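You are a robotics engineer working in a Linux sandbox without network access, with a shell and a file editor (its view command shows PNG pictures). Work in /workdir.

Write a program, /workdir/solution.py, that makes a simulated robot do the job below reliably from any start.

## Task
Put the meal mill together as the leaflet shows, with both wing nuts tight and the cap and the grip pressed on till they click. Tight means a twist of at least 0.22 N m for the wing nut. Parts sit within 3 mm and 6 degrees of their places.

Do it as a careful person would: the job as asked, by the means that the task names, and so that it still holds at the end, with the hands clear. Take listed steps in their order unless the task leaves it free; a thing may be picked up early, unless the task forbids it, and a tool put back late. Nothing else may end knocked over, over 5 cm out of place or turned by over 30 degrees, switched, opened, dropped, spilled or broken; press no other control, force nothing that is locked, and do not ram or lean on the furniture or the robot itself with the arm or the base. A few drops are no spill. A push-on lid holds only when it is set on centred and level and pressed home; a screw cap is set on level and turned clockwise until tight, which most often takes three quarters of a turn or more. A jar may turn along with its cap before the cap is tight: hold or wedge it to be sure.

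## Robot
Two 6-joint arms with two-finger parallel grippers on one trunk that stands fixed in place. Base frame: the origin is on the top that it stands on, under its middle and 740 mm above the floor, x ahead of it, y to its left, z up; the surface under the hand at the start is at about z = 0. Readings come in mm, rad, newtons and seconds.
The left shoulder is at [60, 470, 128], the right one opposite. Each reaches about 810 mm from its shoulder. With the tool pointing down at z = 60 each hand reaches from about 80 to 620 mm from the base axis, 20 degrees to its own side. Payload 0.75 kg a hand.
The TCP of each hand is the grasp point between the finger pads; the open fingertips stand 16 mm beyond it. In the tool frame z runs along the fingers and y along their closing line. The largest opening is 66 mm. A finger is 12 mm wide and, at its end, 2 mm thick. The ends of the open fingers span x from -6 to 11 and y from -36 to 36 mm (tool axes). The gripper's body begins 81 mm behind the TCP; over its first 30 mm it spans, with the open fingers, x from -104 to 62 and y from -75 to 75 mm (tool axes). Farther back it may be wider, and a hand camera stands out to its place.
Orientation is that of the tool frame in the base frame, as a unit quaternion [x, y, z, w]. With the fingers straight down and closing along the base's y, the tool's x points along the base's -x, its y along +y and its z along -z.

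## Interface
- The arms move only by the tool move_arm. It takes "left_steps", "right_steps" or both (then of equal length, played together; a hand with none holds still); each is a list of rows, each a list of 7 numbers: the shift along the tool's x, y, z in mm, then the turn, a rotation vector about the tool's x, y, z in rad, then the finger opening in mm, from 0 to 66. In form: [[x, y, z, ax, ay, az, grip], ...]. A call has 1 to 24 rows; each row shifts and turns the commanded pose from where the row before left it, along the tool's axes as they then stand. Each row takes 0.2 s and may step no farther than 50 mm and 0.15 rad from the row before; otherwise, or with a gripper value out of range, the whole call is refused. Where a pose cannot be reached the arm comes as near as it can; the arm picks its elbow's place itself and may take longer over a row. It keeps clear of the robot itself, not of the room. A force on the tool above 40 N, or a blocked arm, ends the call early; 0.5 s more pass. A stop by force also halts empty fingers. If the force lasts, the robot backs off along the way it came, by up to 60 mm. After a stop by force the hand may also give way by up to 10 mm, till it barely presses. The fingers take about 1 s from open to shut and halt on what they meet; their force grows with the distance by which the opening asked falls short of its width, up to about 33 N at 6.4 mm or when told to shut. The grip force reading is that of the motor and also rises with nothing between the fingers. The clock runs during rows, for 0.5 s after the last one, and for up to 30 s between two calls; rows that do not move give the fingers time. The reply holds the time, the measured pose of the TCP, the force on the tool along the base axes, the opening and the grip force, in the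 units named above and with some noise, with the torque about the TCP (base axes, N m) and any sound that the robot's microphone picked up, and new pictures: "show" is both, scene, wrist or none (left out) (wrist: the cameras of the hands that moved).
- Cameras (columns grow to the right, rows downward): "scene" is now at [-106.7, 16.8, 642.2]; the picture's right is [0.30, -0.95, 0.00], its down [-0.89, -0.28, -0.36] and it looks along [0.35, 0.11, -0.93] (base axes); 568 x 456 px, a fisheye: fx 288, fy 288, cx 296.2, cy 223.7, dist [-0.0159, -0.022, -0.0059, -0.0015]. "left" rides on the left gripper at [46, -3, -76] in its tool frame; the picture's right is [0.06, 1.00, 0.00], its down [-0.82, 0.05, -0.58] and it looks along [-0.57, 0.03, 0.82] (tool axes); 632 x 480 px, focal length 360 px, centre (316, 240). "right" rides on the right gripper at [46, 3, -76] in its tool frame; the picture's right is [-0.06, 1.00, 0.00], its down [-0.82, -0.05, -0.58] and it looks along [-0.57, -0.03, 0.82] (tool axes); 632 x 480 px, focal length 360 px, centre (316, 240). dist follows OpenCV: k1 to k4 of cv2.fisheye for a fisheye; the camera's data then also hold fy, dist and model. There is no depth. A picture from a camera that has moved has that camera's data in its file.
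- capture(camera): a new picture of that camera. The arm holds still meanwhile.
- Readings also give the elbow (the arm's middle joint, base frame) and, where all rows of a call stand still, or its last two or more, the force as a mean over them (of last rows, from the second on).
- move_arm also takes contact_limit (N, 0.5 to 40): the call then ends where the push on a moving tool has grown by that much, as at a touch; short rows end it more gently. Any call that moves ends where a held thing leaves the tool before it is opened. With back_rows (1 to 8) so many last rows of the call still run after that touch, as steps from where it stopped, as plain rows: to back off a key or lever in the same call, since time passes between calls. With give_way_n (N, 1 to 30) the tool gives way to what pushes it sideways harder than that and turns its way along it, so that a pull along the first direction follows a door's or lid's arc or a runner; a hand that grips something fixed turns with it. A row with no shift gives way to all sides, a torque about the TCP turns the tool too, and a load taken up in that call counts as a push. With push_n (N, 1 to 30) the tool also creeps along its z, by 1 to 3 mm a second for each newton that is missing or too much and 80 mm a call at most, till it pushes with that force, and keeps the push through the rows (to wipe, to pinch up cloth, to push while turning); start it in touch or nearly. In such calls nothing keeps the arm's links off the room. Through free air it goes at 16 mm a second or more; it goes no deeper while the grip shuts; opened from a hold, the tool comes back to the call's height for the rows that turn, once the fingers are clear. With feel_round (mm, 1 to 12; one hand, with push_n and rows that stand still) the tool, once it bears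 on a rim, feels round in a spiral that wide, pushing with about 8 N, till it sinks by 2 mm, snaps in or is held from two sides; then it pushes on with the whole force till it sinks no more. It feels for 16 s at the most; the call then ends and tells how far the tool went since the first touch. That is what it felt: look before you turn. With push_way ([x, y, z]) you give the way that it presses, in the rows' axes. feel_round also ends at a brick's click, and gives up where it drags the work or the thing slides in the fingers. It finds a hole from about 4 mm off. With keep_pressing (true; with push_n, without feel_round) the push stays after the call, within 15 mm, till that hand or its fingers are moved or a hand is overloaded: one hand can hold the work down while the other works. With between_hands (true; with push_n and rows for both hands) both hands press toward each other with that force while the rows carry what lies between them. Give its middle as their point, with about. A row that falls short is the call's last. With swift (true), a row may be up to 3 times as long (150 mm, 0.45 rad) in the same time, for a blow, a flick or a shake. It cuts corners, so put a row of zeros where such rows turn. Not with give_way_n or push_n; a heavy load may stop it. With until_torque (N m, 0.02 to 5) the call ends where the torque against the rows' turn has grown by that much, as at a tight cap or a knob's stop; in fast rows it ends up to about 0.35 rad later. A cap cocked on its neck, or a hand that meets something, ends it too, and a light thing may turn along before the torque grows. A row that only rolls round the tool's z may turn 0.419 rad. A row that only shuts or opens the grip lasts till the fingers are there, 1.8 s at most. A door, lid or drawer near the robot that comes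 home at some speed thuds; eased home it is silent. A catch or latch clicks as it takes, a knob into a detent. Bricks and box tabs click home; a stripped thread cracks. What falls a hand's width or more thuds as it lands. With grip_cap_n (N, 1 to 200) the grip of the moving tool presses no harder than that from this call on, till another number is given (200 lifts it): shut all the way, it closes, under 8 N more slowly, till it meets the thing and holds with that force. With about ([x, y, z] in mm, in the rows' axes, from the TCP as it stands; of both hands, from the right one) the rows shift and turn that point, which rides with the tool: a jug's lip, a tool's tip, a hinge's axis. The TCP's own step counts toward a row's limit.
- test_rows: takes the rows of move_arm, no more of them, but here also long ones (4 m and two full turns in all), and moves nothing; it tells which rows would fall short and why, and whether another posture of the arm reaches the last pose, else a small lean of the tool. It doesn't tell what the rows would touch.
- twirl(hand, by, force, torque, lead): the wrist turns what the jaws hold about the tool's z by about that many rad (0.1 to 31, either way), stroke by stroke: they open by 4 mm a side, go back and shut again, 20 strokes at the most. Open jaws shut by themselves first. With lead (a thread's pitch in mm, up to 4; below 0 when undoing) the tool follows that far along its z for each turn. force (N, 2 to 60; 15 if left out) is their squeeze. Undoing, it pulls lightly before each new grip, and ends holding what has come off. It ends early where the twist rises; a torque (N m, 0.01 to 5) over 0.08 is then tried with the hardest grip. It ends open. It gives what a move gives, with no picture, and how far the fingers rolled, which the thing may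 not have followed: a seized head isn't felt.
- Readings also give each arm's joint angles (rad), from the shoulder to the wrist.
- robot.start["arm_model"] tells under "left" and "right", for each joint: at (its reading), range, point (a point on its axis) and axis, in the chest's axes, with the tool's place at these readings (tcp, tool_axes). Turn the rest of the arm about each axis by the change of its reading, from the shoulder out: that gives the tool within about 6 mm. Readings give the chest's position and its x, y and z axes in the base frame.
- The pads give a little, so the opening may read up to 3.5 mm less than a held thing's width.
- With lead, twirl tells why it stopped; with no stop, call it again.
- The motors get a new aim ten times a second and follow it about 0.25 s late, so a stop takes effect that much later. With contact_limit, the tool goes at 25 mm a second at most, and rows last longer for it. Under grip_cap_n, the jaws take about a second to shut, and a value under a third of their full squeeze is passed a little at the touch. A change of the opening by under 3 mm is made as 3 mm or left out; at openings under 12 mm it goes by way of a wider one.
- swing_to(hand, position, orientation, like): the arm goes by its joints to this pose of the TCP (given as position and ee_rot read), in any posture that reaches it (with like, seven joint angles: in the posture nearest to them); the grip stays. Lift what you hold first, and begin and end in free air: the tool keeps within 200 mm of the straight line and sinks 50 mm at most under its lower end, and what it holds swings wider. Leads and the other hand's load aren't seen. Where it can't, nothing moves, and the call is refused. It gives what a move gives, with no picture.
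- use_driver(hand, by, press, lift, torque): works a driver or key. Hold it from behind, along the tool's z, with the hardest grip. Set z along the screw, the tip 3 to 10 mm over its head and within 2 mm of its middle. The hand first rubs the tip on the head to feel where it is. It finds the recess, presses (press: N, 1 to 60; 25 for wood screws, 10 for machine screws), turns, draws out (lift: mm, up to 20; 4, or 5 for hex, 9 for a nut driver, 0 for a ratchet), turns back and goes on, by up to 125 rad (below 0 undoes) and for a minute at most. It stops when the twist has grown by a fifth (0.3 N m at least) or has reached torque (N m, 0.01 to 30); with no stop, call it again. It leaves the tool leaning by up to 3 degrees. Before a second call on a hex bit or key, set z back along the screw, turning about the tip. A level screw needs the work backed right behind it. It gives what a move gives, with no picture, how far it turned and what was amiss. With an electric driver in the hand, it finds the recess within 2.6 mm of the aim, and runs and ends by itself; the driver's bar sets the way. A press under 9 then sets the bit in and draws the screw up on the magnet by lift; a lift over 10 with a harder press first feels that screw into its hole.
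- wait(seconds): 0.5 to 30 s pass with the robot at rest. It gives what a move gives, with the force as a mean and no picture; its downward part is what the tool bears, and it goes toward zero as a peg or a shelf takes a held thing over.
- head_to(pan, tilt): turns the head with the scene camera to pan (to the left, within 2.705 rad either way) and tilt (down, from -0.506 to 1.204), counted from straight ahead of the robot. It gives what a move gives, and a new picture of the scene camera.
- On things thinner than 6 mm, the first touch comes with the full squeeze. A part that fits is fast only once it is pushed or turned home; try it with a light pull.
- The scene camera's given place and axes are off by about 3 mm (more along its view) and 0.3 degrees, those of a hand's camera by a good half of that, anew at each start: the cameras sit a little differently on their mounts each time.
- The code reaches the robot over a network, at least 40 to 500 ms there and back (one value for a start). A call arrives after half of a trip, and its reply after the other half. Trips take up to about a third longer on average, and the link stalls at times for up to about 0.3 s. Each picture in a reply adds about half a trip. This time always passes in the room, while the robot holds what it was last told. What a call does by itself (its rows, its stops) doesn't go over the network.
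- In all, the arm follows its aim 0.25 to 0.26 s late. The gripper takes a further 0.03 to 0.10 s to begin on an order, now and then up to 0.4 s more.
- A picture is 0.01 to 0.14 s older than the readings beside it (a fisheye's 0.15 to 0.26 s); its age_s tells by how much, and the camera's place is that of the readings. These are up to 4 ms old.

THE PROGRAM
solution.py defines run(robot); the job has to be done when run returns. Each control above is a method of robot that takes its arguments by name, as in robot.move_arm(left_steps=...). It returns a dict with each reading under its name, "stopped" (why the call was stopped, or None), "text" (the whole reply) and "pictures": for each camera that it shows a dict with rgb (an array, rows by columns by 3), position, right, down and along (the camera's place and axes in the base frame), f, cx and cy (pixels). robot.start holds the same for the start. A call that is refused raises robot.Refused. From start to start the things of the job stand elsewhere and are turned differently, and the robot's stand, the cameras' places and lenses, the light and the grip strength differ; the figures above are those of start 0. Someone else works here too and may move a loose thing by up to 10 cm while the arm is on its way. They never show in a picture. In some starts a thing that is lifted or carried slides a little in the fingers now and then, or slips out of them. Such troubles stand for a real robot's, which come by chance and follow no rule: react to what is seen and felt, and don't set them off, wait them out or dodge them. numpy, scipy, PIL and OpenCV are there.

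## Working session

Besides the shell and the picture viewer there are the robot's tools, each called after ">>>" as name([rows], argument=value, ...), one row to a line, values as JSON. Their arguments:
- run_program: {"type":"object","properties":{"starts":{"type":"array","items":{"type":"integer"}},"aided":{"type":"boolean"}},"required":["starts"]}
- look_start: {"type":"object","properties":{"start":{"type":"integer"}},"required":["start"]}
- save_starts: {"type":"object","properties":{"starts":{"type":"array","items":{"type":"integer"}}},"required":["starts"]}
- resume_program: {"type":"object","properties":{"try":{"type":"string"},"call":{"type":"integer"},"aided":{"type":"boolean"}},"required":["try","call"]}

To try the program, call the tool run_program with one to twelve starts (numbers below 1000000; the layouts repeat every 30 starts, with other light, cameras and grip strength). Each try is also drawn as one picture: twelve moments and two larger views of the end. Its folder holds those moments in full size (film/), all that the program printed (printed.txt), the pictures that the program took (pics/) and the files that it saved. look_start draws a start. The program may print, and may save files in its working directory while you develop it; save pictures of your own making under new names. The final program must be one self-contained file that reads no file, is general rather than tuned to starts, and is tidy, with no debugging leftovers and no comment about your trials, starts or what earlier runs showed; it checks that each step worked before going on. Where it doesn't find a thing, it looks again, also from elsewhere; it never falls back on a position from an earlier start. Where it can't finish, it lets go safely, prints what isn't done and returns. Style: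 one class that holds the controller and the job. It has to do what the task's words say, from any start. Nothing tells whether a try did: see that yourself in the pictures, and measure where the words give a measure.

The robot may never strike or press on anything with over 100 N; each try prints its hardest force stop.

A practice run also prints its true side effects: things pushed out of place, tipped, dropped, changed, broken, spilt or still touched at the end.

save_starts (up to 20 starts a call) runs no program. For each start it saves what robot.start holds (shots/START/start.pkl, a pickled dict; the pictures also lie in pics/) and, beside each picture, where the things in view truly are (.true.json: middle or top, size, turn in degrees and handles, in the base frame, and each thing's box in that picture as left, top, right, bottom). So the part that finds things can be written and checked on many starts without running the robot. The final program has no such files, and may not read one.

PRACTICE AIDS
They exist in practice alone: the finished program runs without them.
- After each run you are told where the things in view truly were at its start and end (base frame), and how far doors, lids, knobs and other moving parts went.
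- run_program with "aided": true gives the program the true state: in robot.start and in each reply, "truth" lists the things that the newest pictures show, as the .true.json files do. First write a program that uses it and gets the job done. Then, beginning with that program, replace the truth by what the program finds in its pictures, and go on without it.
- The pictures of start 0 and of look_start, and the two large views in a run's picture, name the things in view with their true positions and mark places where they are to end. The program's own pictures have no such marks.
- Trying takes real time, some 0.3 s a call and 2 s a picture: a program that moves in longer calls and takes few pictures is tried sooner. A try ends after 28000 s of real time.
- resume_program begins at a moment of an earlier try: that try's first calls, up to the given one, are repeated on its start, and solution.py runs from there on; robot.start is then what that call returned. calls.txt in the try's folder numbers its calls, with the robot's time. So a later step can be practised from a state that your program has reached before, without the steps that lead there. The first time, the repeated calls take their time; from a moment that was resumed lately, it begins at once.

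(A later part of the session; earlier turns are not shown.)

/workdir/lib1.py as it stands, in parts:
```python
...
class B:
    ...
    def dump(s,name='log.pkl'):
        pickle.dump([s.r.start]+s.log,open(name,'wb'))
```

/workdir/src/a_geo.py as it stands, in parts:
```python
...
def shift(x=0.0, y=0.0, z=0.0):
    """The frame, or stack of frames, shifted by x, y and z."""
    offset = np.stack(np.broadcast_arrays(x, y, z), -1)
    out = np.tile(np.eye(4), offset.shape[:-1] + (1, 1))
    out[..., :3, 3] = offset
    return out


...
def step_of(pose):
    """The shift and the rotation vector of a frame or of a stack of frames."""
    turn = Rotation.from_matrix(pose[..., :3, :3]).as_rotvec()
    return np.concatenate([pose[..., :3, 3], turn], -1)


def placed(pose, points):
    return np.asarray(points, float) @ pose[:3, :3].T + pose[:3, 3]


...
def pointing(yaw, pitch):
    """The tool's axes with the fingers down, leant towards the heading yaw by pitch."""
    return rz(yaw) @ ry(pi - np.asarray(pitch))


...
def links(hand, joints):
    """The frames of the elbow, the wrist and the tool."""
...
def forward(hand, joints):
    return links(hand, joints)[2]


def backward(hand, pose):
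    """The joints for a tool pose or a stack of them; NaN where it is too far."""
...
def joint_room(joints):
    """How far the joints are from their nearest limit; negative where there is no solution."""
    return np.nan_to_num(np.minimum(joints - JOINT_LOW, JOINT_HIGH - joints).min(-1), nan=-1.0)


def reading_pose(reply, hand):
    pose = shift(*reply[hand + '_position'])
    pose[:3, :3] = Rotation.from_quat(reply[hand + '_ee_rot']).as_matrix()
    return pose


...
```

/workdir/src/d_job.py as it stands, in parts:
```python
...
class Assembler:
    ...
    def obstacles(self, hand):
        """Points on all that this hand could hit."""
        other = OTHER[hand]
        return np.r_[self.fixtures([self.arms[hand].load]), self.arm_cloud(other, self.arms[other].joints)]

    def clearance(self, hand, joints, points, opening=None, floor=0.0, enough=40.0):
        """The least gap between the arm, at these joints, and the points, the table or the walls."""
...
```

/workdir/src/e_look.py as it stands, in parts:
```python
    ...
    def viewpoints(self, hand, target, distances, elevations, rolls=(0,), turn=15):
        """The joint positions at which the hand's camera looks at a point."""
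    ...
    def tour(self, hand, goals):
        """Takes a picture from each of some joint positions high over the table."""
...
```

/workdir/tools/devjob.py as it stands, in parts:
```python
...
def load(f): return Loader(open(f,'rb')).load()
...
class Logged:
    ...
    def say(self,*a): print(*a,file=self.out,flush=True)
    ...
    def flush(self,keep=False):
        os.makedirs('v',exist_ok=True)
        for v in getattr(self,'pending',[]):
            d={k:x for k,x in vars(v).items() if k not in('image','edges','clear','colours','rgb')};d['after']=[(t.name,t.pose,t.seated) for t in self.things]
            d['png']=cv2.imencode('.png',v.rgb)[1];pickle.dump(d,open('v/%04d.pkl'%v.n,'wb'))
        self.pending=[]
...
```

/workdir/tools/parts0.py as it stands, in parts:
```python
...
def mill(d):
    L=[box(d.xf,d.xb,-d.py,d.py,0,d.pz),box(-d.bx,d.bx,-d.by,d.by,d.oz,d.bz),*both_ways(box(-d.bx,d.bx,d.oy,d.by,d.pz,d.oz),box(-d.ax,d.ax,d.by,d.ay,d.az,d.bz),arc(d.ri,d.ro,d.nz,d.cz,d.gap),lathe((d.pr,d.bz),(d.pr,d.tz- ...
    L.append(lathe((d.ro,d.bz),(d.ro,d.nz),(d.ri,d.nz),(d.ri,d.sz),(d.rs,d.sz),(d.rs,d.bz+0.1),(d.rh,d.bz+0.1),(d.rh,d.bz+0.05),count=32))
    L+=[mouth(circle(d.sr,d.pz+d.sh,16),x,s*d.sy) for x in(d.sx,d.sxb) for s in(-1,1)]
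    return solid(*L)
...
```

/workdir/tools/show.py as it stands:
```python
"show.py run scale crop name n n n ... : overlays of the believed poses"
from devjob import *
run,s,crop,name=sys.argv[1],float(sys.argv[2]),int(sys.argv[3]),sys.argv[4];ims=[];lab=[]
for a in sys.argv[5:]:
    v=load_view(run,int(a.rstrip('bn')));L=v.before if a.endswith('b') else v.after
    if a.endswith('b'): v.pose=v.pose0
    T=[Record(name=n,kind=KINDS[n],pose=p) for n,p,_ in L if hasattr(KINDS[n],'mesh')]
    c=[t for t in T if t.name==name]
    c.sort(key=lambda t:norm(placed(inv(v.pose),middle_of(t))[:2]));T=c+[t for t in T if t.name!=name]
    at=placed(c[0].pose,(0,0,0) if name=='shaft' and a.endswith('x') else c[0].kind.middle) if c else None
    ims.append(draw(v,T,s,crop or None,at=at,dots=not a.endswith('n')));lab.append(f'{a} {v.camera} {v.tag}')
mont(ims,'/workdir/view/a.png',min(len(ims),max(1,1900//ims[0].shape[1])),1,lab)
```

```bash
cd /workdir && cat > tools/lg.sh <<'E'
#!/bin/bash
d=$(ls -d /workdir/runs/${1:-*}* | tail -1); shift
sed -E 's/ +/ /g; s/\[ /[/g; s/ \]/]/g; s/-0\. /0 /g; s/\. / /g; s/\.\]/]/g' $d/log.txt | cut -c1-${W:-170} | tail -n ${1:-200}; tail -n 8 $d/printed.txt
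E
chmod +x tools/lg.sh; tools/lg.sh
```

```text
 [286 move_arm] None right hand out of reach, approached as far as the arm can: row 1 (row 1: the arm would meet the robot's body; short by 3.0 mm and 0.017 rad)
 travel failed right [-0.01 -0.2 2.31 -0.11 1.38 -0.21]
 [287 move_arm] None right hand out of reach, approached as far as the arm can: row 1 (row 1: the arm would meet the robot's body; short by 3.0 mm and 0.017 rad)
 travel failed right [-0.05 -0.19 2.3 -0.04 1.39 -0.02]
 [288 move_arm] None right hand out of reach, approached as far as the arm can: row 1 (row 1: the arm would meet the robot's body; short by 4.0 mm and 0.035 rad)
 travel failed right [0.1 -0.31 2.41 -0.37 1.19 -1.02]
 [289 move_arm] None right hand out of reach, approached as far as the arm can: row 1 (row 1: the arm would meet the robot's body; short by 5.0 mm and 0.035 rad)
 travel failed right [-0.25 -0.41 2.49 0.36 0.91 1.91]
 [290 move_arm] None right hand out of reach, approached as far as the arm can: row 1 (row 1: the arm would meet the robot's body; short by 4.0 mm and 0.017 rad)
 travel failed right [-0.09 -0.19 2.3 0.04 1.38 0.17]
 [291 move_arm] None right hand out of reach, approached as far as the arm can: row 1 (row 1: the arm would meet the robot's body; short by 3.0 mm and 0.017 rad)
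 travel failed right [-0.13 -0.2 2.3 0.12 1.36 0.37]
 [292 move_arm] None right hand out of reach, approached as far as the arm can: row 1 (row 1: the arm would meet the robot's body; short by 4.0 mm and 0.035 rad)
 travel failed right [0.11 -0.35 2.44 -0.41 1.12 -1.25]
 [293 move_arm] None right hand out of reach, approached as far as the arm can: row 1 (row 1: the arm would meet the robot's body; short by 5.0 mm and 0.017 rad)
 travel failed right [-0.26 -0.37 2.46 0.39 0.99 1.64]
 [294 move_arm] None right hand out of reach, approached as far as the arm can: row 1 (row 1: the arm would meet the robot's body; short by 4.0 mm and 0.017 rad)
 travel failed right [-0.17 -0.21 2.32 0.19 1.33 0.56]
 [295 move_arm] None right hand out of reach, approached as far as the arm can: row 1 (row 1: the arm would meet the robot's body; short by 4.0 mm and 0.017 rad)
 travel failed right [-0.2 -0.23 2.34 0.25 1.28 0.76]
 [296 move_arm] None right hand out of reach, approached as far as the arm can: row 1 (row 1: the arm would meet the robot's body; short by 4.0 mm and 0.017 rad)
 travel failed right [-0.26 -0.33 2.42 0.38 1.08 1.39]
 [297 move_arm] None right hand out of reach, approached as far as the arm can: row 1 (row 1: the arm would meet the robot's body; short by 4.0 mm and 0.017 rad)
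 travel failed right [-0.23 -0.26 2.36 0.31 1.23 0.96]
 [298 move_arm] None right hand out of reach, approached as far as the arm can: row 1 (row 1: the arm would meet the robot's body; short by 4.0 mm and 0.017 rad)
 travel failed right [-0.25 -0.29 2.39 0.35 1.16 1.17]
 [299 move_arm] None right hand out of reach, approached as far as the arm can: row 1 (row 1: the arm would meet the robot's body; short by 4.0 mm and 0.035 rad)
 travel failed right [0.1 -0.38 2.47 -0.43 1.03 -1.5]
 [300 move_arm] None right hand out of reach, approached as far as the arm can: row 1 (row 1: the arm would meet the robot's body; short by 5.0 mm and 0.017 rad)
 travel failed right [0.08 -0.42 2.5 -0.42 0.95 -1.77]
 [301 move_arm] None right hand out of reach, approached as far as the arm can: row 1 (row 1: the arm would meet the robot's body; short by 5.0 mm and 0.017 rad)
 travel failed right [0.05 -0.45 2.52 -0.37 0.86 -2.09]
 [302 move_arm] None right hand out of reach, approached as far as the arm can: row 1 (row 1: the arm would meet the robot's body; short by 5.0 mm and 0.017 rad)
 travel failed right [0 -0.48 2.54 -0.27 0.78 -2.45]
 [303 move_arm] None right hand out of reach, approached as far as the arm can: row 1 (row 1: the arm would meet the robot's body; short by 5.0 mm and 0.017 rad)
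 travel failed right [-0.06 -0.49 2.55 -0.13 0.74 -2.85]
 [304 move_arm] None right hand out of reach, approached as far as the arm can: row 1 (row 1: the arm would meet the robot's body; short by 5.0 mm and 0.017 rad)
 travel failed right [0.31 -0.29 2.43 -0.55 1.22 -0.99]
 [305 move_arm] None right hand out of reach, approached as far as the arm can: row 1 (row 1: the arm would meet the robot's body; short by 4.0 mm and 0.035 rad)
 travel failed right [0.28 -0.22 2.37 -0.48 1.31 -0.81]
 [306 move_arm] None right hand out of reach, approached as far as the arm can: row 1 (row 1: the arm would meet the robot's body; short by 4.0 mm and 0.035 rad)
 travel failed right [0.33 -0.37 2.5 -0.61 1.12 -1.19]
 [307 move_arm] None right hand out of reach, approached as far as the arm can: row 1 (row 1: the arm would meet the robot's body; short by 5.0 mm and 0.017 rad)
 travel failed right [0.23 -0.15 2.3 -0.4 1.39 -0.65]
 [308 move_arm] None right hand out of reach, approached as far as the arm can: row 1 (row 1: the arm would meet the robot's body; short by 3.0 mm and 0.035 rad)
 travel failed right [0.17 -0.11 2.25 -0.32 1.45 -0.49]
 [309 move_arm] None right hand out of reach, approached as far as the arm can: row 1 (row 1: the arm would meet the robot's body; short by 4.0 mm and 0.035 rad)
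 travel failed right [0.31 -0.45 2.57 -0.64 1 -1.42]
 [310 move_arm] None right hand out of reach, approached as far as the arm can: row 1 (row 1: the arm would meet the robot's body; short by 4.0 mm and 0.017 rad)
 travel failed right [0.1 -0.07 2.21 -0.23 1.49 -0.33]
 [311 move_arm] None right hand out of reach, approached as far as the arm can: row 1 (row 1: the arm would meet the robot's body; short by 3.0 mm and 0.017 rad)
 travel failed right [0.03 -0.04 2.18 -0.13 1.52 -0.17]
 [312 move_arm] None right hand out of reach, approached as far as the arm can: row 1 (row 1: the arm would meet the robot's body; short by 4.0 mm and 0.035 rad)
 travel failed right [0.26 -0.54 2.62 -0.63 0.87 -1.72]
 [313 move_arm] None right hand out of reach, approached as far as the arm can: row 1 (row 1: the arm would meet the robot's body; short by 4.0 mm and 0.017 rad)
 travel failed right [-0.04 -0.03 2.16 -0.04 1.54 -0.01]
 [314 move_arm] None right hand out of reach, approached as far as the arm can: row 1 (row 1: the arm would meet the robot's body; short by 4.0 mm and 0.017 rad)
 travel failed right [-0.05 -0.3 2.39 0.13 0.95 2.25]
 [315 move_arm] None right hand out of reach, approached as far as the arm can: row 1 (row 1: the arm would meet the robot's body; short by 4.0 mm and 0.017 rad)
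 travel failed right [-0.04 -0.31 2.39 0.15 0.98 1.98]
 [316 move_arm] None right hand out of reach, approached as far as the arm can: row 1 (row 1: the arm would meet the robot's body; short by 5.0 mm and 0.017 rad)
 travel failed right [-0.07 -0.3 2.39 0.09 0.92 2.51]
 [317 move_arm] None right hand out of reach, approached as far as the arm can: row 1 (row 1: the arm would meet the robot's body; short by 5.0 mm and 0.017 rad)
 travel failed right [-0.03 -0.31 2.4 0.16 1.02 1.73]
 [318 move_arm] None right hand out of reach, approached as far as the arm can: row 1 (row 1: the arm would meet the robot's body; short by 4.0 mm and 0.017 rad)
 travel failed right [-0.08 -0.3 2.39 0.05 0.9 2.79]
 [319 move_arm] None right hand out of reach, approached as far as the arm can: row 1 (row 1: the arm would meet the robot's body; short by 4.0 mm and 0.017 rad)
 travel failed right [-0.03 -0.32 2.41 0.16 1.06 1.48]
 [320 move_arm] None right hand out of reach, approached as far as the arm can: row 1 (row 1: the arm would meet the robot's body; short by 4.0 mm and 0.017 rad)
 travel failed right [-0.02 -0.34 2.42 0.15 1.11 1.23]
 [321 move_arm] None right hand out of reach, approached as far as the arm can: row 1 (row 1: the arm would meet the robot's body; short by 4.0 mm and 0.017 rad)
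 travel failed right [-0.11 -0.03 2.16 0.05 1.53 0.15]
 [322 move_arm] None right hand out of reach, approached as far as the arm can: row 1 (row 1: the arm would meet the robot's body; short by 3.0 mm and 0.017 rad)
 travel failed right [-0.03 -0.35 2.43 0.13 1.14 0.98]
 [323 move_arm] None right hand out of reach, approached as far as the arm can: row 1 (row 1: the arm would meet the robot's body; short by 4.0 mm and 0.017 rad)
 travel failed right [-0.16 -0.5 2.41 0.16 0.91 2.66]
 [324 move_arm] None right hand out of reach, approached as far as the arm can: row 1 (row 1: the arm would meet the robot's body; short by 3.0 mm and 0.017 rad)
 travel failed right [-0.03 -0.36 2.44 0.1 1.18 0.73]
 [325 move_arm] None right hand out of reach, approached as far as the arm can: row 1 (row 1: the arm would meet the robot's body; short by 3.0 mm and 0.017 rad)
 travel failed right [-0.19 -0.04 2.18 0.15 1.51 0.31]
 [326 move_arm] None right hand out of reach, approached as far as the arm can: row 1 (row 1: the arm would meet the robot's body; short by 3.0 mm and 0.017 rad)
 travel failed right [-0.04 -0.37 2.44 0.06 1.2 0.48]
 [327 move_arm] None right hand out of reach, approached as far as the arm can: row 1 (row 1: the arm would meet the robot's body; short by 4.0 mm and 0.017 rad)
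 travel failed right [-0.19 -0.48 2.4 0.26 0.96 2.32]
 [328 move_arm] None right hand out of reach, approached as far as the arm can: row 1 (row 1: the arm would meet the robot's body; short by 3.0 mm and 0.017 rad)
 travel failed right [-0.26 -0.07 2.2 0.24 1.47 0.46]
 [329 move_arm] None right hand out of reach, approached as far as the arm can: row 1 (row 1: the arm would meet the robot's body; short by 3.0 mm and 0.017 rad)
 travel failed right [-0.05 -0.37 2.45 0.02 1.22 0.22]
 [330 move_arm] None right hand out of reach, approached as far as the arm can: row 1 (row 1: the arm would meet the robot's body; short by 10.0 mm and 0.035 rad)
 travel failed right [-0.41 -0.54 2.62 0.57 0.82 1.87]
 [331 move_arm] None right hand out of reach, approached as far as the arm can: row 1 (row 1: the arm would meet the robot's body; short by 3.0 mm and 0.017 rad)
 travel failed right [-0.21 -0.45 2.38 0.32 1.04 2.02]
 [332 move_arm] None right hand out of reach, approached as far as the arm can: row 1 (row 1: the arm would meet the robot's body; short by 4.0 mm and 0.017 rad)
 travel failed right [-0.32 -0.11 2.25 0.32 1.42 0.62]
 [333 move_arm] None right hand out of reach, approached as far as the arm can: row 1 (row 1: the arm would meet the robot's body; short by 3.0 mm and 0.017 rad)
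 travel failed right [-0.01 -0.3 2.26 -0.11 1.52 -0.23]
 [334 move_arm] None right hand out of reach, approached as far as the arm can: row 1 (row 1: the arm would meet the robot's body; short by 4.0 mm and 0.017 rad)
 travel failed right [-0.04 -0.29 2.25 -0.03 1.54 -0.02]
 [335 move_arm] None right hand out of reach, approached as far as the arm can: row 1 (row 1: the arm would meet the robot's body; short by 3.0 mm and 0.017 rad)
 travel failed right [-0.22 -0.42 2.35 0.35 1.12 1.75]
 [336 move_arm] None right hand out of reach, approached as far as the arm can: row 1 (row 1: the arm would meet the robot's body; short by 5.0 mm and 0.017 rad)
 travel failed right [0.01 -0.32 2.27 -0.19 1.5 -0.45]
 [337 move_arm] None right hand out of reach, approached as far as the arm can: row 1 (row 1: the arm would meet the robot's body; short by 3.0 mm and 0.017 rad)
 travel failed right [-0.08 -0.29 2.25 0.04 1.53 0.19]
 340 inspect ring burr d=[1.2 -2.8 1.1] r=[0 0 -0.5] fit 0.70 sc 0.58 open [65.9, 65.9] [340]
 plan ring burr right pitch 54 final True moves 1 drop 6 to [0 0 0] 0.8s
 [343 move_arm] None right hand out of reach, approached as far as the arm can: row 2 (row 2: the arm would meet the robot's body; short by 8.0 mm and 0.017 rad)
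 344 pre-grasp d=[-1.4 2.7 -0.9] r=[0 0 -0.1] fit 0.75 sc 0.74 open [65.9, 65.9] [344]
 [345 move_arm] None right hand out of reach, approached as far as the arm can: row 1 (row 1: the arm would meet the robot's body; short by 8.0 mm and 0.035 rad)
 [346 move_arm] None right hand out of reach, approached as far as the arm can: row 1 (row 1: the arm would meet the robot's body; short by 6.0 mm and 0.035 rad)
 [347 move_arm] None right hand out of reach, approached as far as the arm can: row 1 (row 1: the arm would meet the robot's body; short by 5.0 mm and 0.035 rad)
 [348 move_arm] None right hand out of reach, approached as far as the arm can: row 1 (row 1: the arm would meet the robot's body; short by 5.0 mm and 0.035 rad)
 348 grasp d=[-26.9 26.3 31.1] r=[-0.7 1.6 1.3] fit 0.00 sc 0.00 open [65.9, 65.9] 
 [351 move_arm] None right hand out of reach, approached as far as the arm can: row 1 (row 1: the arm would meet the robot's body; short by 13.0 mm and 0.035 rad)
 [352 move_arm] None right hand out of reach, approached as far as the arm can: row 1 (row 1: the arm would meet the robot's body; short by 10.0 mm and 0.052 rad)
 travel failed right [-0.18 -0.47 2.53 0.19 0.76 2.6]
 [353 move_arm] None right hand out of reach, approached as far as the arm can: row 1 (row 1: the arm would meet the robot's body; short by 8.0 mm and 0.052 rad)
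 travel failed right [-0.22 -0.44 2.51 0.3 0.83 2.23]
 [354 move_arm] None right hand out of reach, approached as far as the arm can: row 1 (row 1: the arm would meet the robot's body; short by 4.0 mm and 0.017 rad)
 travel failed right [0.06 -0.24 2.35 -0.26 1.31 -0.61]
 [355 move_arm] None right hand out of reach, approached as far as the arm can: row 1 (row 1: the arm would meet the robot's body; short by 4.0 mm and 0.017 rad)
 travel failed right [0.03 -0.22 2.33 -0.19 1.35 -0.41]
 [356 move_arm] None right hand out of reach, approached as far as the arm can: row 1 (row 1: the arm would meet the robot's body; short by 4.0 mm and 0.017 rad)
 travel failed right [-0.01 -0.2 2.31 -0.11 1.38 -0.21]
 [357 move_arm] None right hand out of reach, approached as far as the arm can: row 1 (row 1: the arm would meet the robot's body; short by 4.0 mm and 0.017 rad)
 travel failed right [0.09 -0.27 2.38 -0.32 1.26 -0.81]
 [358 move_arm] None right hand out of reach, approached as far as the arm can: row 1 (row 1: the arm would meet the robot's body; short by 4.0 mm and 0.017 rad)
 travel failed right [-0.05 -0.2 2.3 -0.04 1.39 -0.02]
 [359 move_arm] None right hand out of reach, approached as far as the arm can: row 1 (row 1: the arm would meet the robot's body; short by 4.0 mm and 0.017 rad)
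 travel failed right [0.1 -0.31 2.41 -0.37 1.2 -1.02]
 [360 move_arm] None right hand out of reach, approached as far as the arm can: row 1 (row 1: the arm would meet the robot's body; short by 5.0 mm and 0.017 rad)
 travel failed right [-0.09 -0.19 2.3 0.04 1.38 0.17]
 [361 move_arm] None right hand out of reach, approached as far as the arm can: row 1 (row 1: the arm would meet the robot's body; short by 5.0 mm and 0.052 rad)
 travel failed right [-0.25 -0.41 2.49 0.36 0.91 1.91]
 [362 move_arm] None right hand out of reach, approached as far as the arm can: row 1 (row 1: the arm would meet the robot's body; short by 3.0 mm and 0.035 rad)
 travel failed right [-0.13 -0.2 2.3 0.12 1.36 0.37]
 [363 move_arm] None right hand out of reach, approached as far as the arm can: row 1 (row 1: the arm would meet the robot's body; short by 8.0 mm and 0.052 rad)
 travel failed right [-0.17 -0.21 2.32 0.19 1.33 0.56]
 [364 move_arm] None right hand out of reach, approached as far as the arm can: row 1 (row 1: the arm would meet the robot's body; short by 5.0 mm and 0.035 rad)
 travel failed right [0.11 -0.35 2.44 -0.41 1.12 -1.25]
 [365 move_arm] None right hand out of reach, approached as far as the arm can: row 1 (row 1: the arm would meet the robot's body; short by 4.0 mm and 0.017 rad)
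 travel failed right [-0.26 -0.37 2.46 0.39 0.99 1.64]
 [366 move_arm] None right hand out of reach, approached as far as the arm can: row 1 (row 1: the arm would meet the robot's body; short by 4.0 mm and 0.035 rad)
 travel failed right [-0.2 -0.23 2.34 0.25 1.28 0.76]
 [367 move_arm] None right hand out of reach, approached as far as the arm can: row 1 (row 1: the arm would meet the robot's body; short by 7.0 mm and 0.052 rad)
 travel failed right [-0.27 -0.33 2.42 0.38 1.08 1.39]
 [368 move_arm] None right hand out of reach, approached as far as the arm can: row 1 (row 1: the arm would meet the robot's body; short by 3.0 mm and 0.035 rad)
 travel failed right [-0.23 -0.26 2.36 0.31 1.23 0.96]
 [369 move_arm] None right hand out of reach, approached as far as the arm can: row 1 (row 1: the arm would meet the robot's body; short by 8.0 mm and 0.052 rad)
 travel failed right [-0.25 -0.29 2.39 0.35 1.16 1.17]
 [370 move_arm] None right hand out of reach, approached as far as the arm can: row 1 (row 1: the arm would meet the robot's body; short by 6.0 mm and 0.035 rad)
 travel failed right [0.1 -0.39 2.47 -0.43 1.04 -1.5]
 [371 move_arm] None right hand out of reach, approached as far as the arm can: row 1 (row 1: the arm would meet the robot's body; short by 4.0 mm and 0.035 rad)
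 travel failed right [0.08 -0.42 2.5 -0.42 0.95 -1.77]
 [372 move_arm] None right hand out of reach, approached as far as the arm can: row 1 (row 1: the arm would meet the robot's body; short by 4.0 mm and 0.035 rad)
 travel failed right [0.04 -0.45 2.52 -0.37 0.86 -2.09]
 [373 move_arm] None right hand out of reach, approached as far as the arm can: row 1 (row 1: the arm would meet the robot's body; short by 7.0 mm and 0.035 rad)
 travel failed right [0 -0.48 2.54 -0.27 0.78 -2.45]
 [374 move_arm] None right hand out of reach, approached as far as the arm can: row 1 (row 1: the arm would meet the robot's body; short by 7.0 mm and 0.035 rad)
 travel failed right [-0.06 -0.49 2.55 -0.12 0.74 -2.85]
 [375 move_arm] None right hand out of reach, approached as far as the arm can: row 1 (row 1: the arm would meet the robot's body; short by 7.0 mm and 0.035 rad)
 travel failed right [0.31 -0.29 2.43 -0.55 1.22 -0.99]
 378 inspect ring burr d=[1.6 -2.9 2.4] r=[-0.2 -0.1 178.7] fit 0.69 sc 0.56 open [65.9, 65.9] [378]
 plan ring burr right pitch 54 final True moves 1 drop 6 to [0 0 0] 1.0s
 [381 move_arm] None right hand out of reach, approached as far as the arm can: row 1 (row 1: the arm would meet the robot's body; short by 7.0 mm and 0.017 rad)
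 382 pre-grasp d=[-1.4 2.7 -2.4] r=[0 0 1.2] fit 0.70 sc 0.69 open [65.9, 65.9] [382]
 [383 move_arm] None right hand out of reach, approached as far as the arm can: row 1 (row 1: the arm would meet the robot's body; short by 9.0 mm and 0.017 rad)
 [384 move_arm] None right hand out of reach, approached as far as the arm can: row 1 (row 1: the arm would meet the robot's body; short by 7.0 mm and 0.017 rad)
 [385 move_arm] None right hand out of reach, approached as far as the arm can: row 1 (row 1: the arm would meet the robot's body; short by 7.0 mm and 0.017 rad)
 [386 move_arm] None right hand out of reach, approached as far as the arm can: row 1 (row 1: the arm would meet the robot's body; short by 7.0 mm and 0.017 rad)
 386 grasp d=[-27.5 29.3 34.4] r=[0 0.2 -0.4] fit 0.00 sc 0.00 open [65.9, 65.9] 
 [389 move_arm] None right hand out of reach, approached as far as the arm can: row 1 (row 1: the arm would meet the robot's body; short by 11.0 mm and 0.035 rad)
 [390 move_arm] None right hand out of reach, approached as far as the arm can: row 10 (row 10: the arm would meet the robot's body; short by 6.0 mm and 0.087 rad)
 travel failed right [-0.18 -0.47 2.53 0.19 0.76 2.6]
 [391 move_arm] None right hand out of reach, approached as far as the arm can: row 3 (row 3: the arm would meet the robot's body; short by 4.0 mm and 0.052 rad)
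 travel failed right [-0.22 -0.44 2.51 0.3 0.83 2.23]
 394 inspect ring burr d=[0.8 -2.6 2.3] r=[-0.1 0 176.1] fit 0.65 sc 0.55 open [65.9, 65.9] [394]
 plan ring burr right pitch 54 final True moves 1 drop 6 to [0 0 0] 0.9s
 [396 move_arm] None right hand out of reach, approached as far as the arm can: row 1 (row 1: the arm would meet the robot's body; short by 8.0 mm and 0.0 rad)
 397 pre-grasp d=[-0.5 2.7 -2.6] r=[-0.1 -0.1 0.2] fit 0.65 sc 0.64 open [65.9, 65.9] [397]
 [398 move_arm] None right hand out of reach, approached as far as the arm can: row 1 (row 1: the arm would meet the robot's body; short by 7.0 mm and 0.017 rad)
 [399 move_arm] None right hand out of reach, approached as far as the arm can: row 1 (row 1: the arm would meet the robot's body; short by 7.0 mm and 0.017 rad)
 [400 move_arm] None right hand out of reach, approached as far as the arm can: row 1 (row 1: the arm would meet the robot's body; short by 7.0 mm and 0.017 rad)
 [401 move_arm] None right hand out of reach, approached as far as the arm can: row 1 (row 1: the arm would meet the robot's body; short by 6.0 mm and 0.017 rad)
 401 grasp d=[-25.8 32.6 35.5] r=[0.7 -0.7 -0.1] fit 0.00 sc 0.00 open [65.9, 65.9] 
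 [404 move_arm] None right hand out of reach, approached as far as the arm can: row 1 (row 1: the arm would meet the robot's body; short by 7.0 mm and 0.017 rad)
 [405 move_arm] None right hand out of reach, approached as far as the arm can: row 9 (row 9: the arm would meet the robot's body; short by 4.0 mm and 0.052 rad)
 travel failed right [-0.18 -0.47 2.53 0.19 0.76 2.6]
 408 inspect ring burr d=[0.6 -2.7 2.4] r=[0 0 179.9] fit 0.63 sc 0.54 open [65.9, 65.9] [408]
 plan ring burr right pitch 54 final True moves 1 drop 6 to [0 0 0] 0.9s
 [411 move_arm] None right hand out of reach, approached as far as the arm can: row 2 (row 2: the arm would meet the robot's body; short by 8.0 mm and 0.0 rad)
 412 pre-grasp d=[-0.8 2.8 -2.3] r=[0 -0.1 -1.4] fit 0.67 sc 0.68 open [65.9, 65.9] [412]
 [413 move_arm] None right hand out of reach, approached as far as the arm can: row 1 (row 1: the arm would meet the robot's body; short by 10.0 mm and 0.017 rad)
 [414 move_arm] None right hand out of reach, approached as far as the arm can: row 1 (row 1: the arm would meet the robot's body; short by 8.0 mm and 0.017 rad)
 [415 move_arm] None right hand out of reach, approached as far as the arm can: row 1 (row 1: the arm would meet the robot's body; short by 8.0 mm and 0.017 rad)
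 [416 move_arm] None right hand out of reach, approached as far as the arm can: row 1 (row 1: the arm would meet the robot's body; short by 7.0 mm and 0.017 rad)
 416 grasp d=[-21.1 27.8 32.5] r=[-0.1 -0.7 1.8] fit 0.00 sc 0.00 open [65.9, 65.9] 
 [419 move_arm] None right hand out of reach, approached as far as the arm can: row 2 (row 2: the arm would meet the robot's body; short by 7.0 mm and 0.0 rad)
FAILED
CHECKPOINT end call 419 real 740 (robot 697) clock 766
```

```bash
cd /workdir && cat > tools/lg.sh <<'E'
#!/bin/bash
# lg.sh run from-pattern max-lines
d=$(ls -d /workdir/runs/${1:-*}* | tail -1)
sed -E 's/ +/ /g; s/\[ /[/g; s/ \]/]/g; s/-0\. /0 /g; s/\. / /g; s/\.\]/]/g; s/ open \[[^]]*\]//; s/ fit 0.00 sc 0.00//; s/ sc [0-9.]+//' $d/log.txt | sed -n "/${2:-.}/,\$p" | awk '/travel failed|as far as/{n++; if(n>4) next} {print}' | cut -c1-${W:-150} | head -n ${3:-70}; tail -n 6 $d/printed.txt | cut -c1-200
E
tools/lg.sh 018 STAGE 78
```

```text
STAGE 0 shaft
 79 inspect shaft d=[-1 -6.3 -0.1] r=[0 0 86.5] fit 0.62 [79]
 plan shaft right pitch -12 final True moves 1 drop 0 to [0 0 0] 0.0s
 84 pre-grasp d=[1.2 4.9 -1.5] r=[0 0 0.4] fit 0.41 [84]
 86 grasp d=[0 -0.2 -0.2] r=[0.1 0.1 -0.2] 
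 89 in hand d=[-0.9 1.9 -1] r=[1.3 0.3 0] fit 0.42 [89]
 95 sighted d=[-1.3 -3.6 -4.3] r=[-0.3 -0.2 -0.6] fit 0.49 [95]
 98 settled 0.52 d=[-0.4 -0.4 0.2] r=[-0.2 -0.1 0.1] fit 0.49 
 99 gate 22 short 4.4 d=[-0.1 0.5 4.4] r=[0.4 -0.3 -0.1] fit 0.49 
 101 sighted d=[-2 -3.1 -3.3] r=[0.2 -0.2 0.1] fit 0.47 [101]
 104 settled 0.54 d=[-0.6 -0.4 -1.1] r=[-0.1 0.2 0.2] fit 0.47 
 105 gate 22 short 4.1 d=[0.2 0.6 4.1] r=[0.5 -0.2 -0.2] fit 0.47 
 106 felt d=[7.2 6.3 -6.3] r=[2.7 -2.3 -1.6] fit 0.47 
 108 seat short 4.6 d=[16.4 9 2.1] r=[3.4 -2.9 -1.8] fit 0.47 
 [109 move_arm] None right hand out of reach, approached as far as the arm can: row 1 (row 1: the arm can't take that pose from this posture; short by
 111 seated d=[0.2 -0.3 -0.6] r=[0 -0.1 1.4] fit 0.41 [111]
CHECKPOINT 1 call 111 real 242 (robot 233) clock 258
STAGE 1 pan
 113 inspect pan d=[1.4 -3 0.4] r=[0.1 0 -0.3] fit 0.66 [113]
 plan pan right pitch -15 final True moves 1 drop 0 to [0 0 0] 0.1s
 117 pre-grasp d=[-1.1 3.1 -0.6] r=[0.1 0 0] fit 0.44 [117]
 121 grasp d=[-0.9 -2.1 -4.7] r=[-0.4 -1.1 -1] 
 124 in hand d=[0.2 -1.2 0.8] r=[0.5 -0.7 -1] fit 0.45 [124]
 130 sighted d=[-1.8 0.5 5.2] r=[0.9 -8.4 1.1] fit 0.53 [130]
 135 settled 1.51 d=[1.4 -1.1 -1.1] r=[-0.3 0 0] fit 0.53 
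 136 gate 88 short 2.2 d=[-2.2 0 -0.6] r=[-0.1 0.3 0] fit 0.53 
 [137 move_arm] stopped in row 14 (right hand): the force on the tool passed its limit at 40 N (the readings are from after the stop); the commanded p
 [138 move_arm] stopped in row 24 (right hand): the arm was blocked; the commanded pose is now the measured one 
 138 seat short 85.3 d=[-82.8 8.3 1.8] r=[-2.7 6.2 5.3] fit 0.53 
 141 seated d=[0 0 0] r=[0 0 0] fit 0.00 [141]
CHECKPOINT 2 call 141 real 316 (robot 302) clock 325
STAGE 2 cone burr
 143 inspect cone burr d=[1 -2.2 -0.1] r=[0 0 1.6] fit 0.53 [143]
 plan cone burr right pitch -50 final True moves 1 drop 3 to [0 0 0] 2.7s
 148 pre-grasp d=[-1.1 0.8 0] r=[0 0 -0.7] fit 0.63 [148]
 150 grasp d=[-0.3 0.4 -1.1] r=[-0.1 0.1 0.2] 
 157 inspect cone burr d=[0.9 -0.8 -0.4] r=[0 0.1 178.7] fit 0.62 [157]
 plan cone burr right pitch -50 final True moves 1 drop 3 to [0 0 0] 2.8s
 162 pre-grasp d=[-1.1 0.7 0.5] r=[0 0 0.3] fit 0.62 [162]
 164 grasp d=[0.2 -0.5 1] r=[-0.3 0.1 0.1] 
 171 inspect cone burr d=[1.5 -1.9 -0.4] r=[0 0 6.4] fit 0.53 [171]
 plan cone burr right pitch -50 final True moves 1 drop 3 to [0 0 0] 2.9s
 175 pre-grasp d=[-0.1 1.5 0.3] r=[0 0 0.2] fit 0.63 [175]
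 177 grasp d=[0.8 0.1 -0.3] r=[0 -0.1 -0] 
 180 in hand d=[-0.2 -3.7 0.4] r=[0.7 0.2 -0.4] fit 0.60 [180]
 188 sighted d=[-2.4 -0.3 -0.8] r=[-0.5 0.1 -0.5] fit 0.56 [187, 188]
 190 settled 0.40 d=[-0.6 -0.2 -0.2] r=[0 0.5 -0.1] fit 0.56 
 191 gate 170 short 1.4 d=[-0.1 0.5 1.4] r=[0 0 0.1] fit 0.56 
 193 gate 140 short 1.7 d=[-0.3 0.4 1.7] r=[-0.1 -0.2 0.4] fit 0.56 
 195 gate 70 short 2.4 d=[-0.3 0.8 2.4] r=[0.2 -0.4 0.8] fit 0.56 
 198 seat short 7.7 d=[3.3 1.9 11] r=[0.8 -0.9 1] fit 0.56 
 202 seated d=[-0.1 -0.2 2.9] r=[-0.3 0.5 3.9] fit 0.55 [201, 202]
CHECKPOINT 3 call 202 real 462 (robot 436) clock 468
STAGE 3 worm
 205 inspect worm d=[1.2 -2.2 0] r=[0 0 -0.8] fit 0.75 [205]
 plan worm right pitch 50 final True moves 1 drop 0 to [0 0 0] 0.9s
 208 pre-grasp d=[-1 0.3 -4.1] r=[0 0 0] fit 0.50 [208]
 210 grasp d=[1.2 0.1 0.6] r=[0.3 -0.2 -0.4] 
 213 in hand d=[1.5 -4.7 2.2] r=[-1.8 -1.4 0.2] fit 0.77 [213]
 220 sighted d=[-4.7 1.5 -1.4] r=[-0.2 2.1 0.5] fit 0.57 [219, 220]
 223 settled 0.59 d=[-0.4 -0.5 -0.1] r=[-0.1 0 -0.1] fit 0.57 
 224 gate 136 short 6.4 d=[1.1 0.4 6.4] r=[0.7 -0.7 0.1] fit 0.57 
 227 sighted d=[-1.1 -0.2 -1.8] r=[0.6 -0.6 0.2] fit 0.57 [226, 227]
 229 settled 0.54 d=[0.5 0.3 1.1] r=[0.1 -0.1 0.1] fit 0.57 
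 230 gate 136 short 5.9 d=[1.2 0.3 5.9] r=[0.6 -0.9 0.3] fit 0.57 
 [231 move_arm] stopped in row 2 (right hand): it sank and bears again, or is held from two sides; the commanded pose is now the measured one 
 231 felt d=[2.3 -0.2 -16.9] r=[1.3 -1.8 0.4] fit 0.57 
 233 gate 106 short 18.5 d=[5.9 0.9 18.5] r=[1.5 -2.4 -0.3] fit 0.57 
 236 sighted d=[1.5 0.7 19.4] r=[1.7 -4.6 -0.8] fit 0.28 [235, 236]
 241 settled 8.10 d=[-1.9 -1.9 -16.1] r=[-1.7 1.3 -0.6] fit 0.28 
 242 gate 106 short -7.8 d=[-2.3 -0.6 -7.8] r=[-0.7 1 0] fit 0.28 
 244 gate 36 short -11.0 d=[1.6 -5.8 -11] r=[-0.7 1.4 -0.6] fit 0.28 
 246 seat short -3.4 d=[5.1 -4.7 -5.9] r=[-0.4 0.7 -0.7] fit 0.28 
 250 seated d=[0.2 -0.2 -0.1] r=[0.9 0.2 0.9] fit 0.41 [249, 250]
CHECKPOINT 4 call 250 real 560 (robot 531) clock 549
STAGE 4 ring burr
 254 inspect ring burr d=[-0.6 -1.9 0.7] r=[0 0 -0.1] fit 0.68 [254]
 plan ring burr right pitch 54 final True moves 1 drop 6 to [0 0 0] 0.9s
```

```bash
cd /workdir && python tools/show.py 018 2.2 470 worm 213 219 220 226 227 235 236 250
```

```text
(no output)
```

View /workdir/view/a.png

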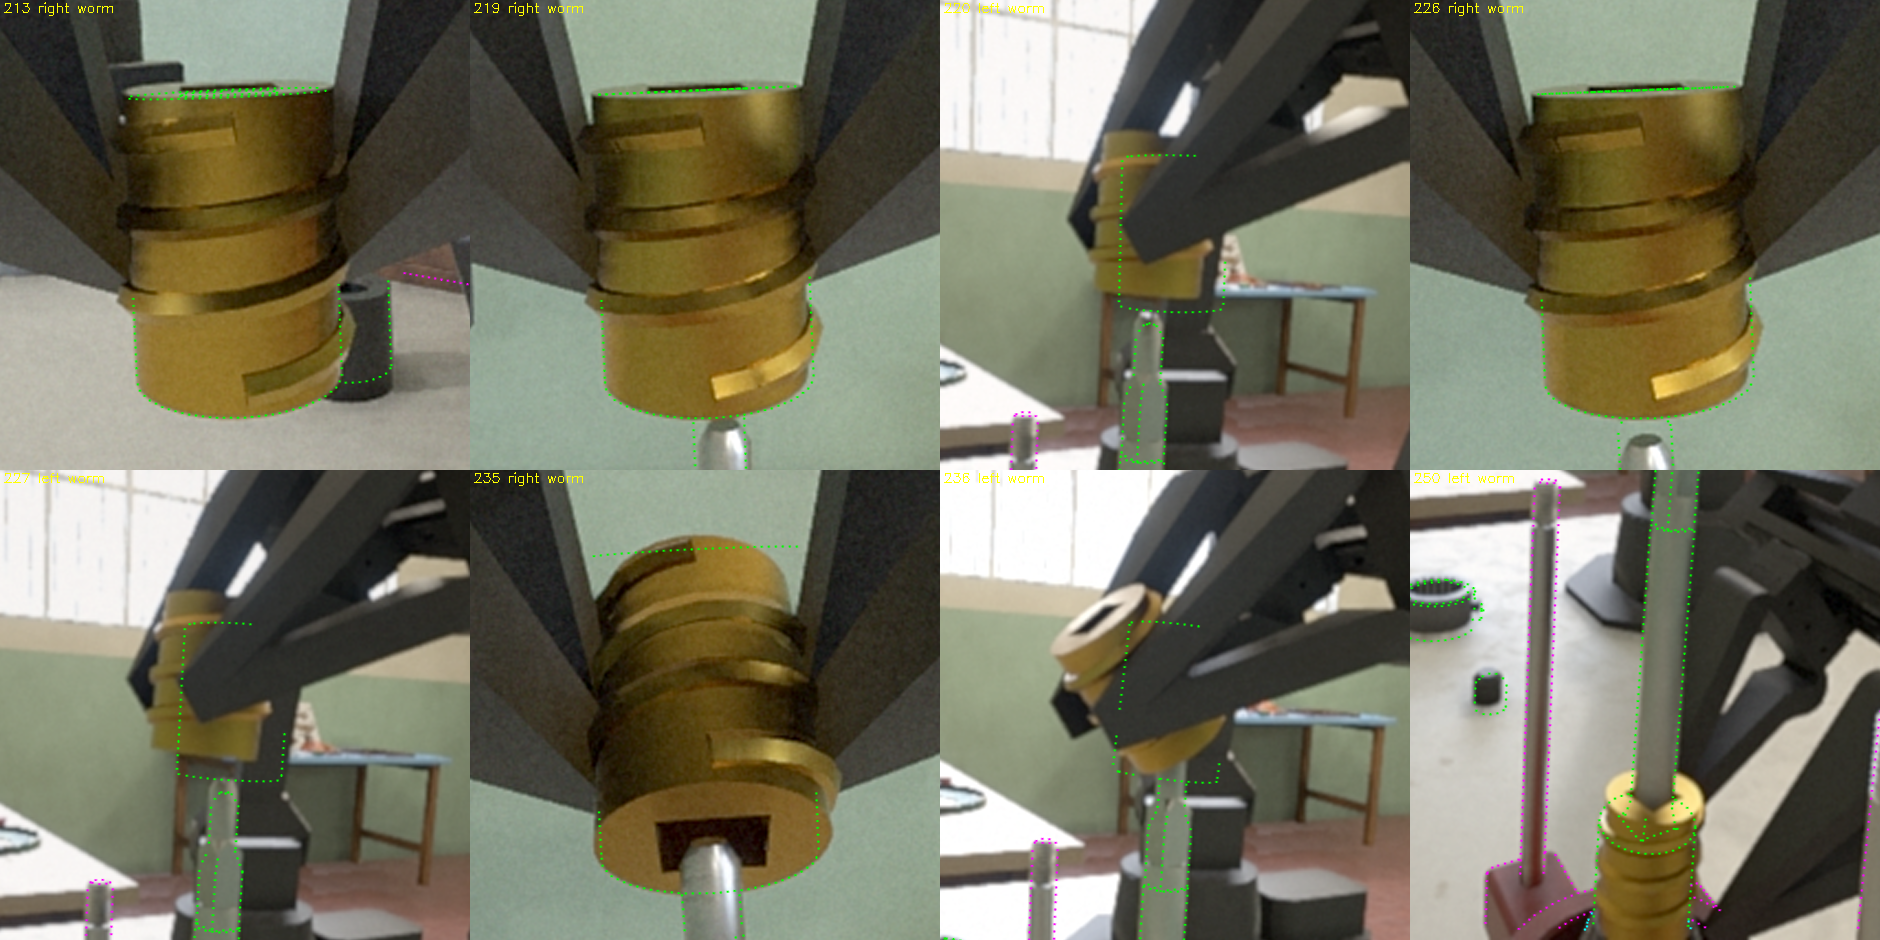

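```bash
cd /workdir && python - <<'E'
import sys;sys.path[:0]=['tools']
from devjob import *
C=pickle.load(open('runs/018_start2/calls.pkl','rb'))
for c in C:
    if c['n'] in(286,330,343,348,390,391,405,109):
        r=c['reply'];q=backward('right',reading_pose(r,'right'));e,w,t=links('right',q);print(c['n'],q,'wrist',w[:3,3]-SHOULDER['right'],'aim',backward('right',c['aim']['right']))
    if c['n'] in(106,231): print(c['reply']['text'].split('\n')[0][:300],'...',c['reply']['text'].split('\n')[-2:],[k for k in c['reply']][-6:])
E
cat > ex/pre.py <<'E'
rng=np.random.default_rng(1);a.tag='big';t0=time.time()
for h in SIDE:
    pts=a.obstacles(h);ch=[]
    for k in range(60):
        tgt=placed(a.mill.pose,(0,0,90))+rng.normal(size=3)*(35,35,20);d=rng.uniform(170,520)
        Q=a.viewpoints(h,tgt,[d],[rng.uniform(5,88)],[rng.uniform(-70,70)])
        ch+=[q for q in Q if norm(links(h,q)[1][:2,3]-SHOULDER[h][:2])>130 and a.clearance(h,q,pts,floor=70)>=30]
    ch=np.array(ch);sel=[a.arms[h].joints]
    for _ in range(44): sel.append(ch[norm((ch[:,None]-sel)*(2,2,2,1,1,.6),axis=2).min(1).argmax()])
    a.say(h,len(ch),np.min(sel,0),np.max(sel,0));a.tour(h,sel[1:]);a.flush()
E
echo '{"restore":"018","first":0,"last":0,"pre":"ex/pre.py"}' > cfg.json; grep "CHECKPOINT 0" runs/018*/log.txt
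```

```text
clock: 252.1 ... ['chest axes: [[1.0, 0.0, 0.0001], [0.0, 1.0, 0.0], [-0.0001, 0.0, 1.0]]', 'head pan, tilt: [-0.002, 1.101]'] ['right_elbow', "right joints allow a turn about the tool's z of", 'the right tool went since the first touch', 'chest position', 'chest axes', 'head pan, tilt']
109 [ 1.05  0.42  1.11 -0.15  1.39 -2.4 ] wrist [236.73 413.95 261.87] aim [ 1.06  0.44  1.02 -0.13  1.5  -2.45]
clock: 524.2 ... ['stops so far: 2, the hardest at 40 N', 'stopped in row 2 (right hand): it sank and bears again, or is held from two sides; the commanded pose is now the measured one'] ['the right tool went since the first touch', 'chest position', 'chest axes', 'head pan, tilt', 'stops so far', 'stopped in row 2 (right hand)']
286 [ 1.01 -0.29  2.85 -1.07  1.13  2.56] wrist [ 71.88 114.79  53.96] aim [ 0.03 -0.17  2.31 -0.12  1.39 -0.17]
330 [ 1.01 -0.3   2.85 -1.07  1.13  2.56] wrist [ 71.84 113.97  54.09] aim [-0.38 -0.53  2.64  0.56  0.82  1.91]
343 [ 0.99 -0.24  2.84 -1.07  1.13  2.53] wrist [ 77.51 117.97  48.99] aim [ 0.93 -0.15  2.88 -1.22  1.05  2.71]
348 [ 0.99 -0.24  2.84 -1.08  1.12  2.53] wrist [ 77.31 117.67  48.79] aim [ 0.76 -0.01  2.89 -1.45  0.96  2.85]
390 [ 0.89 -0.38  2.78 -0.9   1.18  2.46] wrist [ 92.53 114.14  79.57] aim [-0.18 -0.47  2.53  0.19  0.76  2.63]
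391 [ 0.88 -0.38  2.77 -0.89  1.18  2.49] wrist [ 94.41 115.12  82.29] aim [-0.22 -0.45  2.51  0.3   0.82  2.25]
405 [ 0.9  -0.36  2.74 -0.86  1.21  2.48] wrist [ 97.   122.95  83.43] aim [-0.17 -0.47  2.53  0.18  0.76  2.61]
CHECKPOINT 0 call 77 real 149 (robot 142) clock 179
```

```bash
cd /workdir && cat >> ex/pre.py <<'E'
h='right';arm=a.arms[h];res=[]
for k in range(420):
    while True:
        rad=rng.uniform(90,330);ang=rng.uniform(-.5,1.7)
        T=shift(60+rad*np.cos(ang),-470+rad*np.sin(ang),rng.uniform(10,150))@pointing(rng.uniform(0,2*pi),radians(rng.uniform(-50,55)))
        q=backward(h,T)
        if joint_room(q)>0.02 and q[2]>2.1: break
    if k%7==0: rows=[];cur=arm.aim;Q=[]
    Q.append(q)
    if k%7==6:
        for q in Q:
            r=a.robot.r.test_rows(right_steps=[[*map(float,step_of(inv(arm.aim)@forward(h,q))),40.]]);res.append((q,r['text']))
pickle.dump(res,open('self.pkl','wb'))
E
```

```text
(no output)
```

>>> resume_program(try="runs/018_start2", call=77)

```text
start 2: the program ran to its end; ended at 518 s after 607 calls; force stops 0; side effects: none; picture: runs/019_start2/film.png
truly, at the start (base frame, mm): meal pan middle [374.0, -295.0, 17.0], turned 5.0 degrees; mill shaft middle [153.0, 100.0, 104.0], turned -91.0 degrees; cone burr middle [289.0, -160.0, 17.0], turned 64.0 degrees; ring burr middle [281.0, -493.0, 14.0], turned -116.0 degrees; feed worm middle [178.0, -109.0, 16.0], turned -47.0 degrees; hopper middle [381.0, 141.0, 33.0], turned 96.0 degrees; spacer middle [156.0, 371.0, 10.0], turned 125.0 degrees; spacer middle [148.0, -46.0, 10.0], turned 133.0 degrees; bridge middle [460.0, -250.0, 17.0], turned -90.0 degrees; bush middle [483.0, 75.0, 11.0], turned 11.0 degrees; setting ring middle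 [526.0, -74.0, 7.0], turned 142.0 degrees; crank middle [520.0, -275.0, 23.0], turned 87.0 degrees; wing nut middle [243.0, -10.0, 8.0], turned 158.0 degrees; wing nut middle [446.0, 353.0, 8.0], turned 113.0 degrees; crank grip middle [375.0, 278.0, 15.0], turned 19.0 degrees; shaft cap middle [279.0, -353.0, 10.0], turned 19.0 degrees
truly, at the end (base frame, mm): meal pan middle [374.0, -295.0, 17.0], turned 5.0 degrees; mill shaft middle [153.0, 100.0, 104.0], turned -91.0 degrees; cone burr middle [289.0, -160.0, 17.0], turned 64.0 degrees; ring burr middle [281.0, -493.0, 14.0], turned -116.0 degrees; feed worm middle [178.0, -109.0, 16.0], turned -47.0 degrees; hopper middle [381.0, 141.0, 33.0], turned 96.0 degrees; spacer middle [156.0, 371.0, 10.0], turned 125.0 degrees; spacer middle [148.0, -46.0, 10.0], turned 133.0 degrees; bridge middle [460.0, -250.0, 17.0], turned -90.0 degrees; bush middle [483.0, 75.0, 11.0], turned 11.0 degrees; setting ring middle [526.0, -74.0, 7.0], turned 142.0 degrees; crank middle [520.0, -275.0, 23.0], turned 87.0 degrees; wing nut middle [243.0, -10.0, 8.0], turned 158.0 degrees; wing nut middle [446.0, 353.0, 8.0], turned 113.0 degrees; crank grip middle [375.0, 278.0, 15.0], turned 19.0 degrees; shaft cap middle [279.0, -353.0, 10.0], turned 19.0 degrees
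```

```bash
cd /workdir && tools/lg.sh 019 . 12; python - <<'E'
import pickle,glob,collections,re
R=pickle.load(open(glob.glob('/workdir/runs/019*')[0]+'/self.pkl','rb'))
print(collections.Counter(re.sub(r'[-\d.]+','#',t)[:230] for q,t in R).most_common(6))
E
```

```text
left 154 [0.01 -0.71 0.53 -1.03 0.78 -2.16] [2.53 0.79 2.53 0.73 2.04 2.59]
right 333 [-0.41 -0.71 0.56 -0.72 0.41 -2.84] [2.5 0.86 2.47 0.9 2.09 2.67]
CHECKPOINT 0 call 264 real 286 (robot 236) clock 498
CHECKPOINT end call 264 real 286 (robot 236) clock 498
[('every row is in reach', 307), ("right hand would fall short: row # (row #: the arm would meet the robot's body; short by # mm and # rad; no clear posture reaches the last pose from here)", 51), ("right hand would fall short: row # (row #: the arm would meet the robot's body; short by # mm and # rad; no clear posture reaches the last pose from here; it does with the tool turned by [#, #, #] rad about the base axes)", 43), ('right hand would fall short: row # (row #: joint # at its end (# is at the shoulder); short by # mm and # rad; another posture of the arm reaches the last pose)', 16), ("right hand would fall short: row # (row #: the arm would meet the robot's body; short by # mm and # rad; another posture of the arm reaches the last pose)", 1), ('right hand would fall short: row # (row #: joint # at its end (# is at the shoulder); short by # mm and # rad; no clear posture reaches the last pose from here)', 1)]
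```

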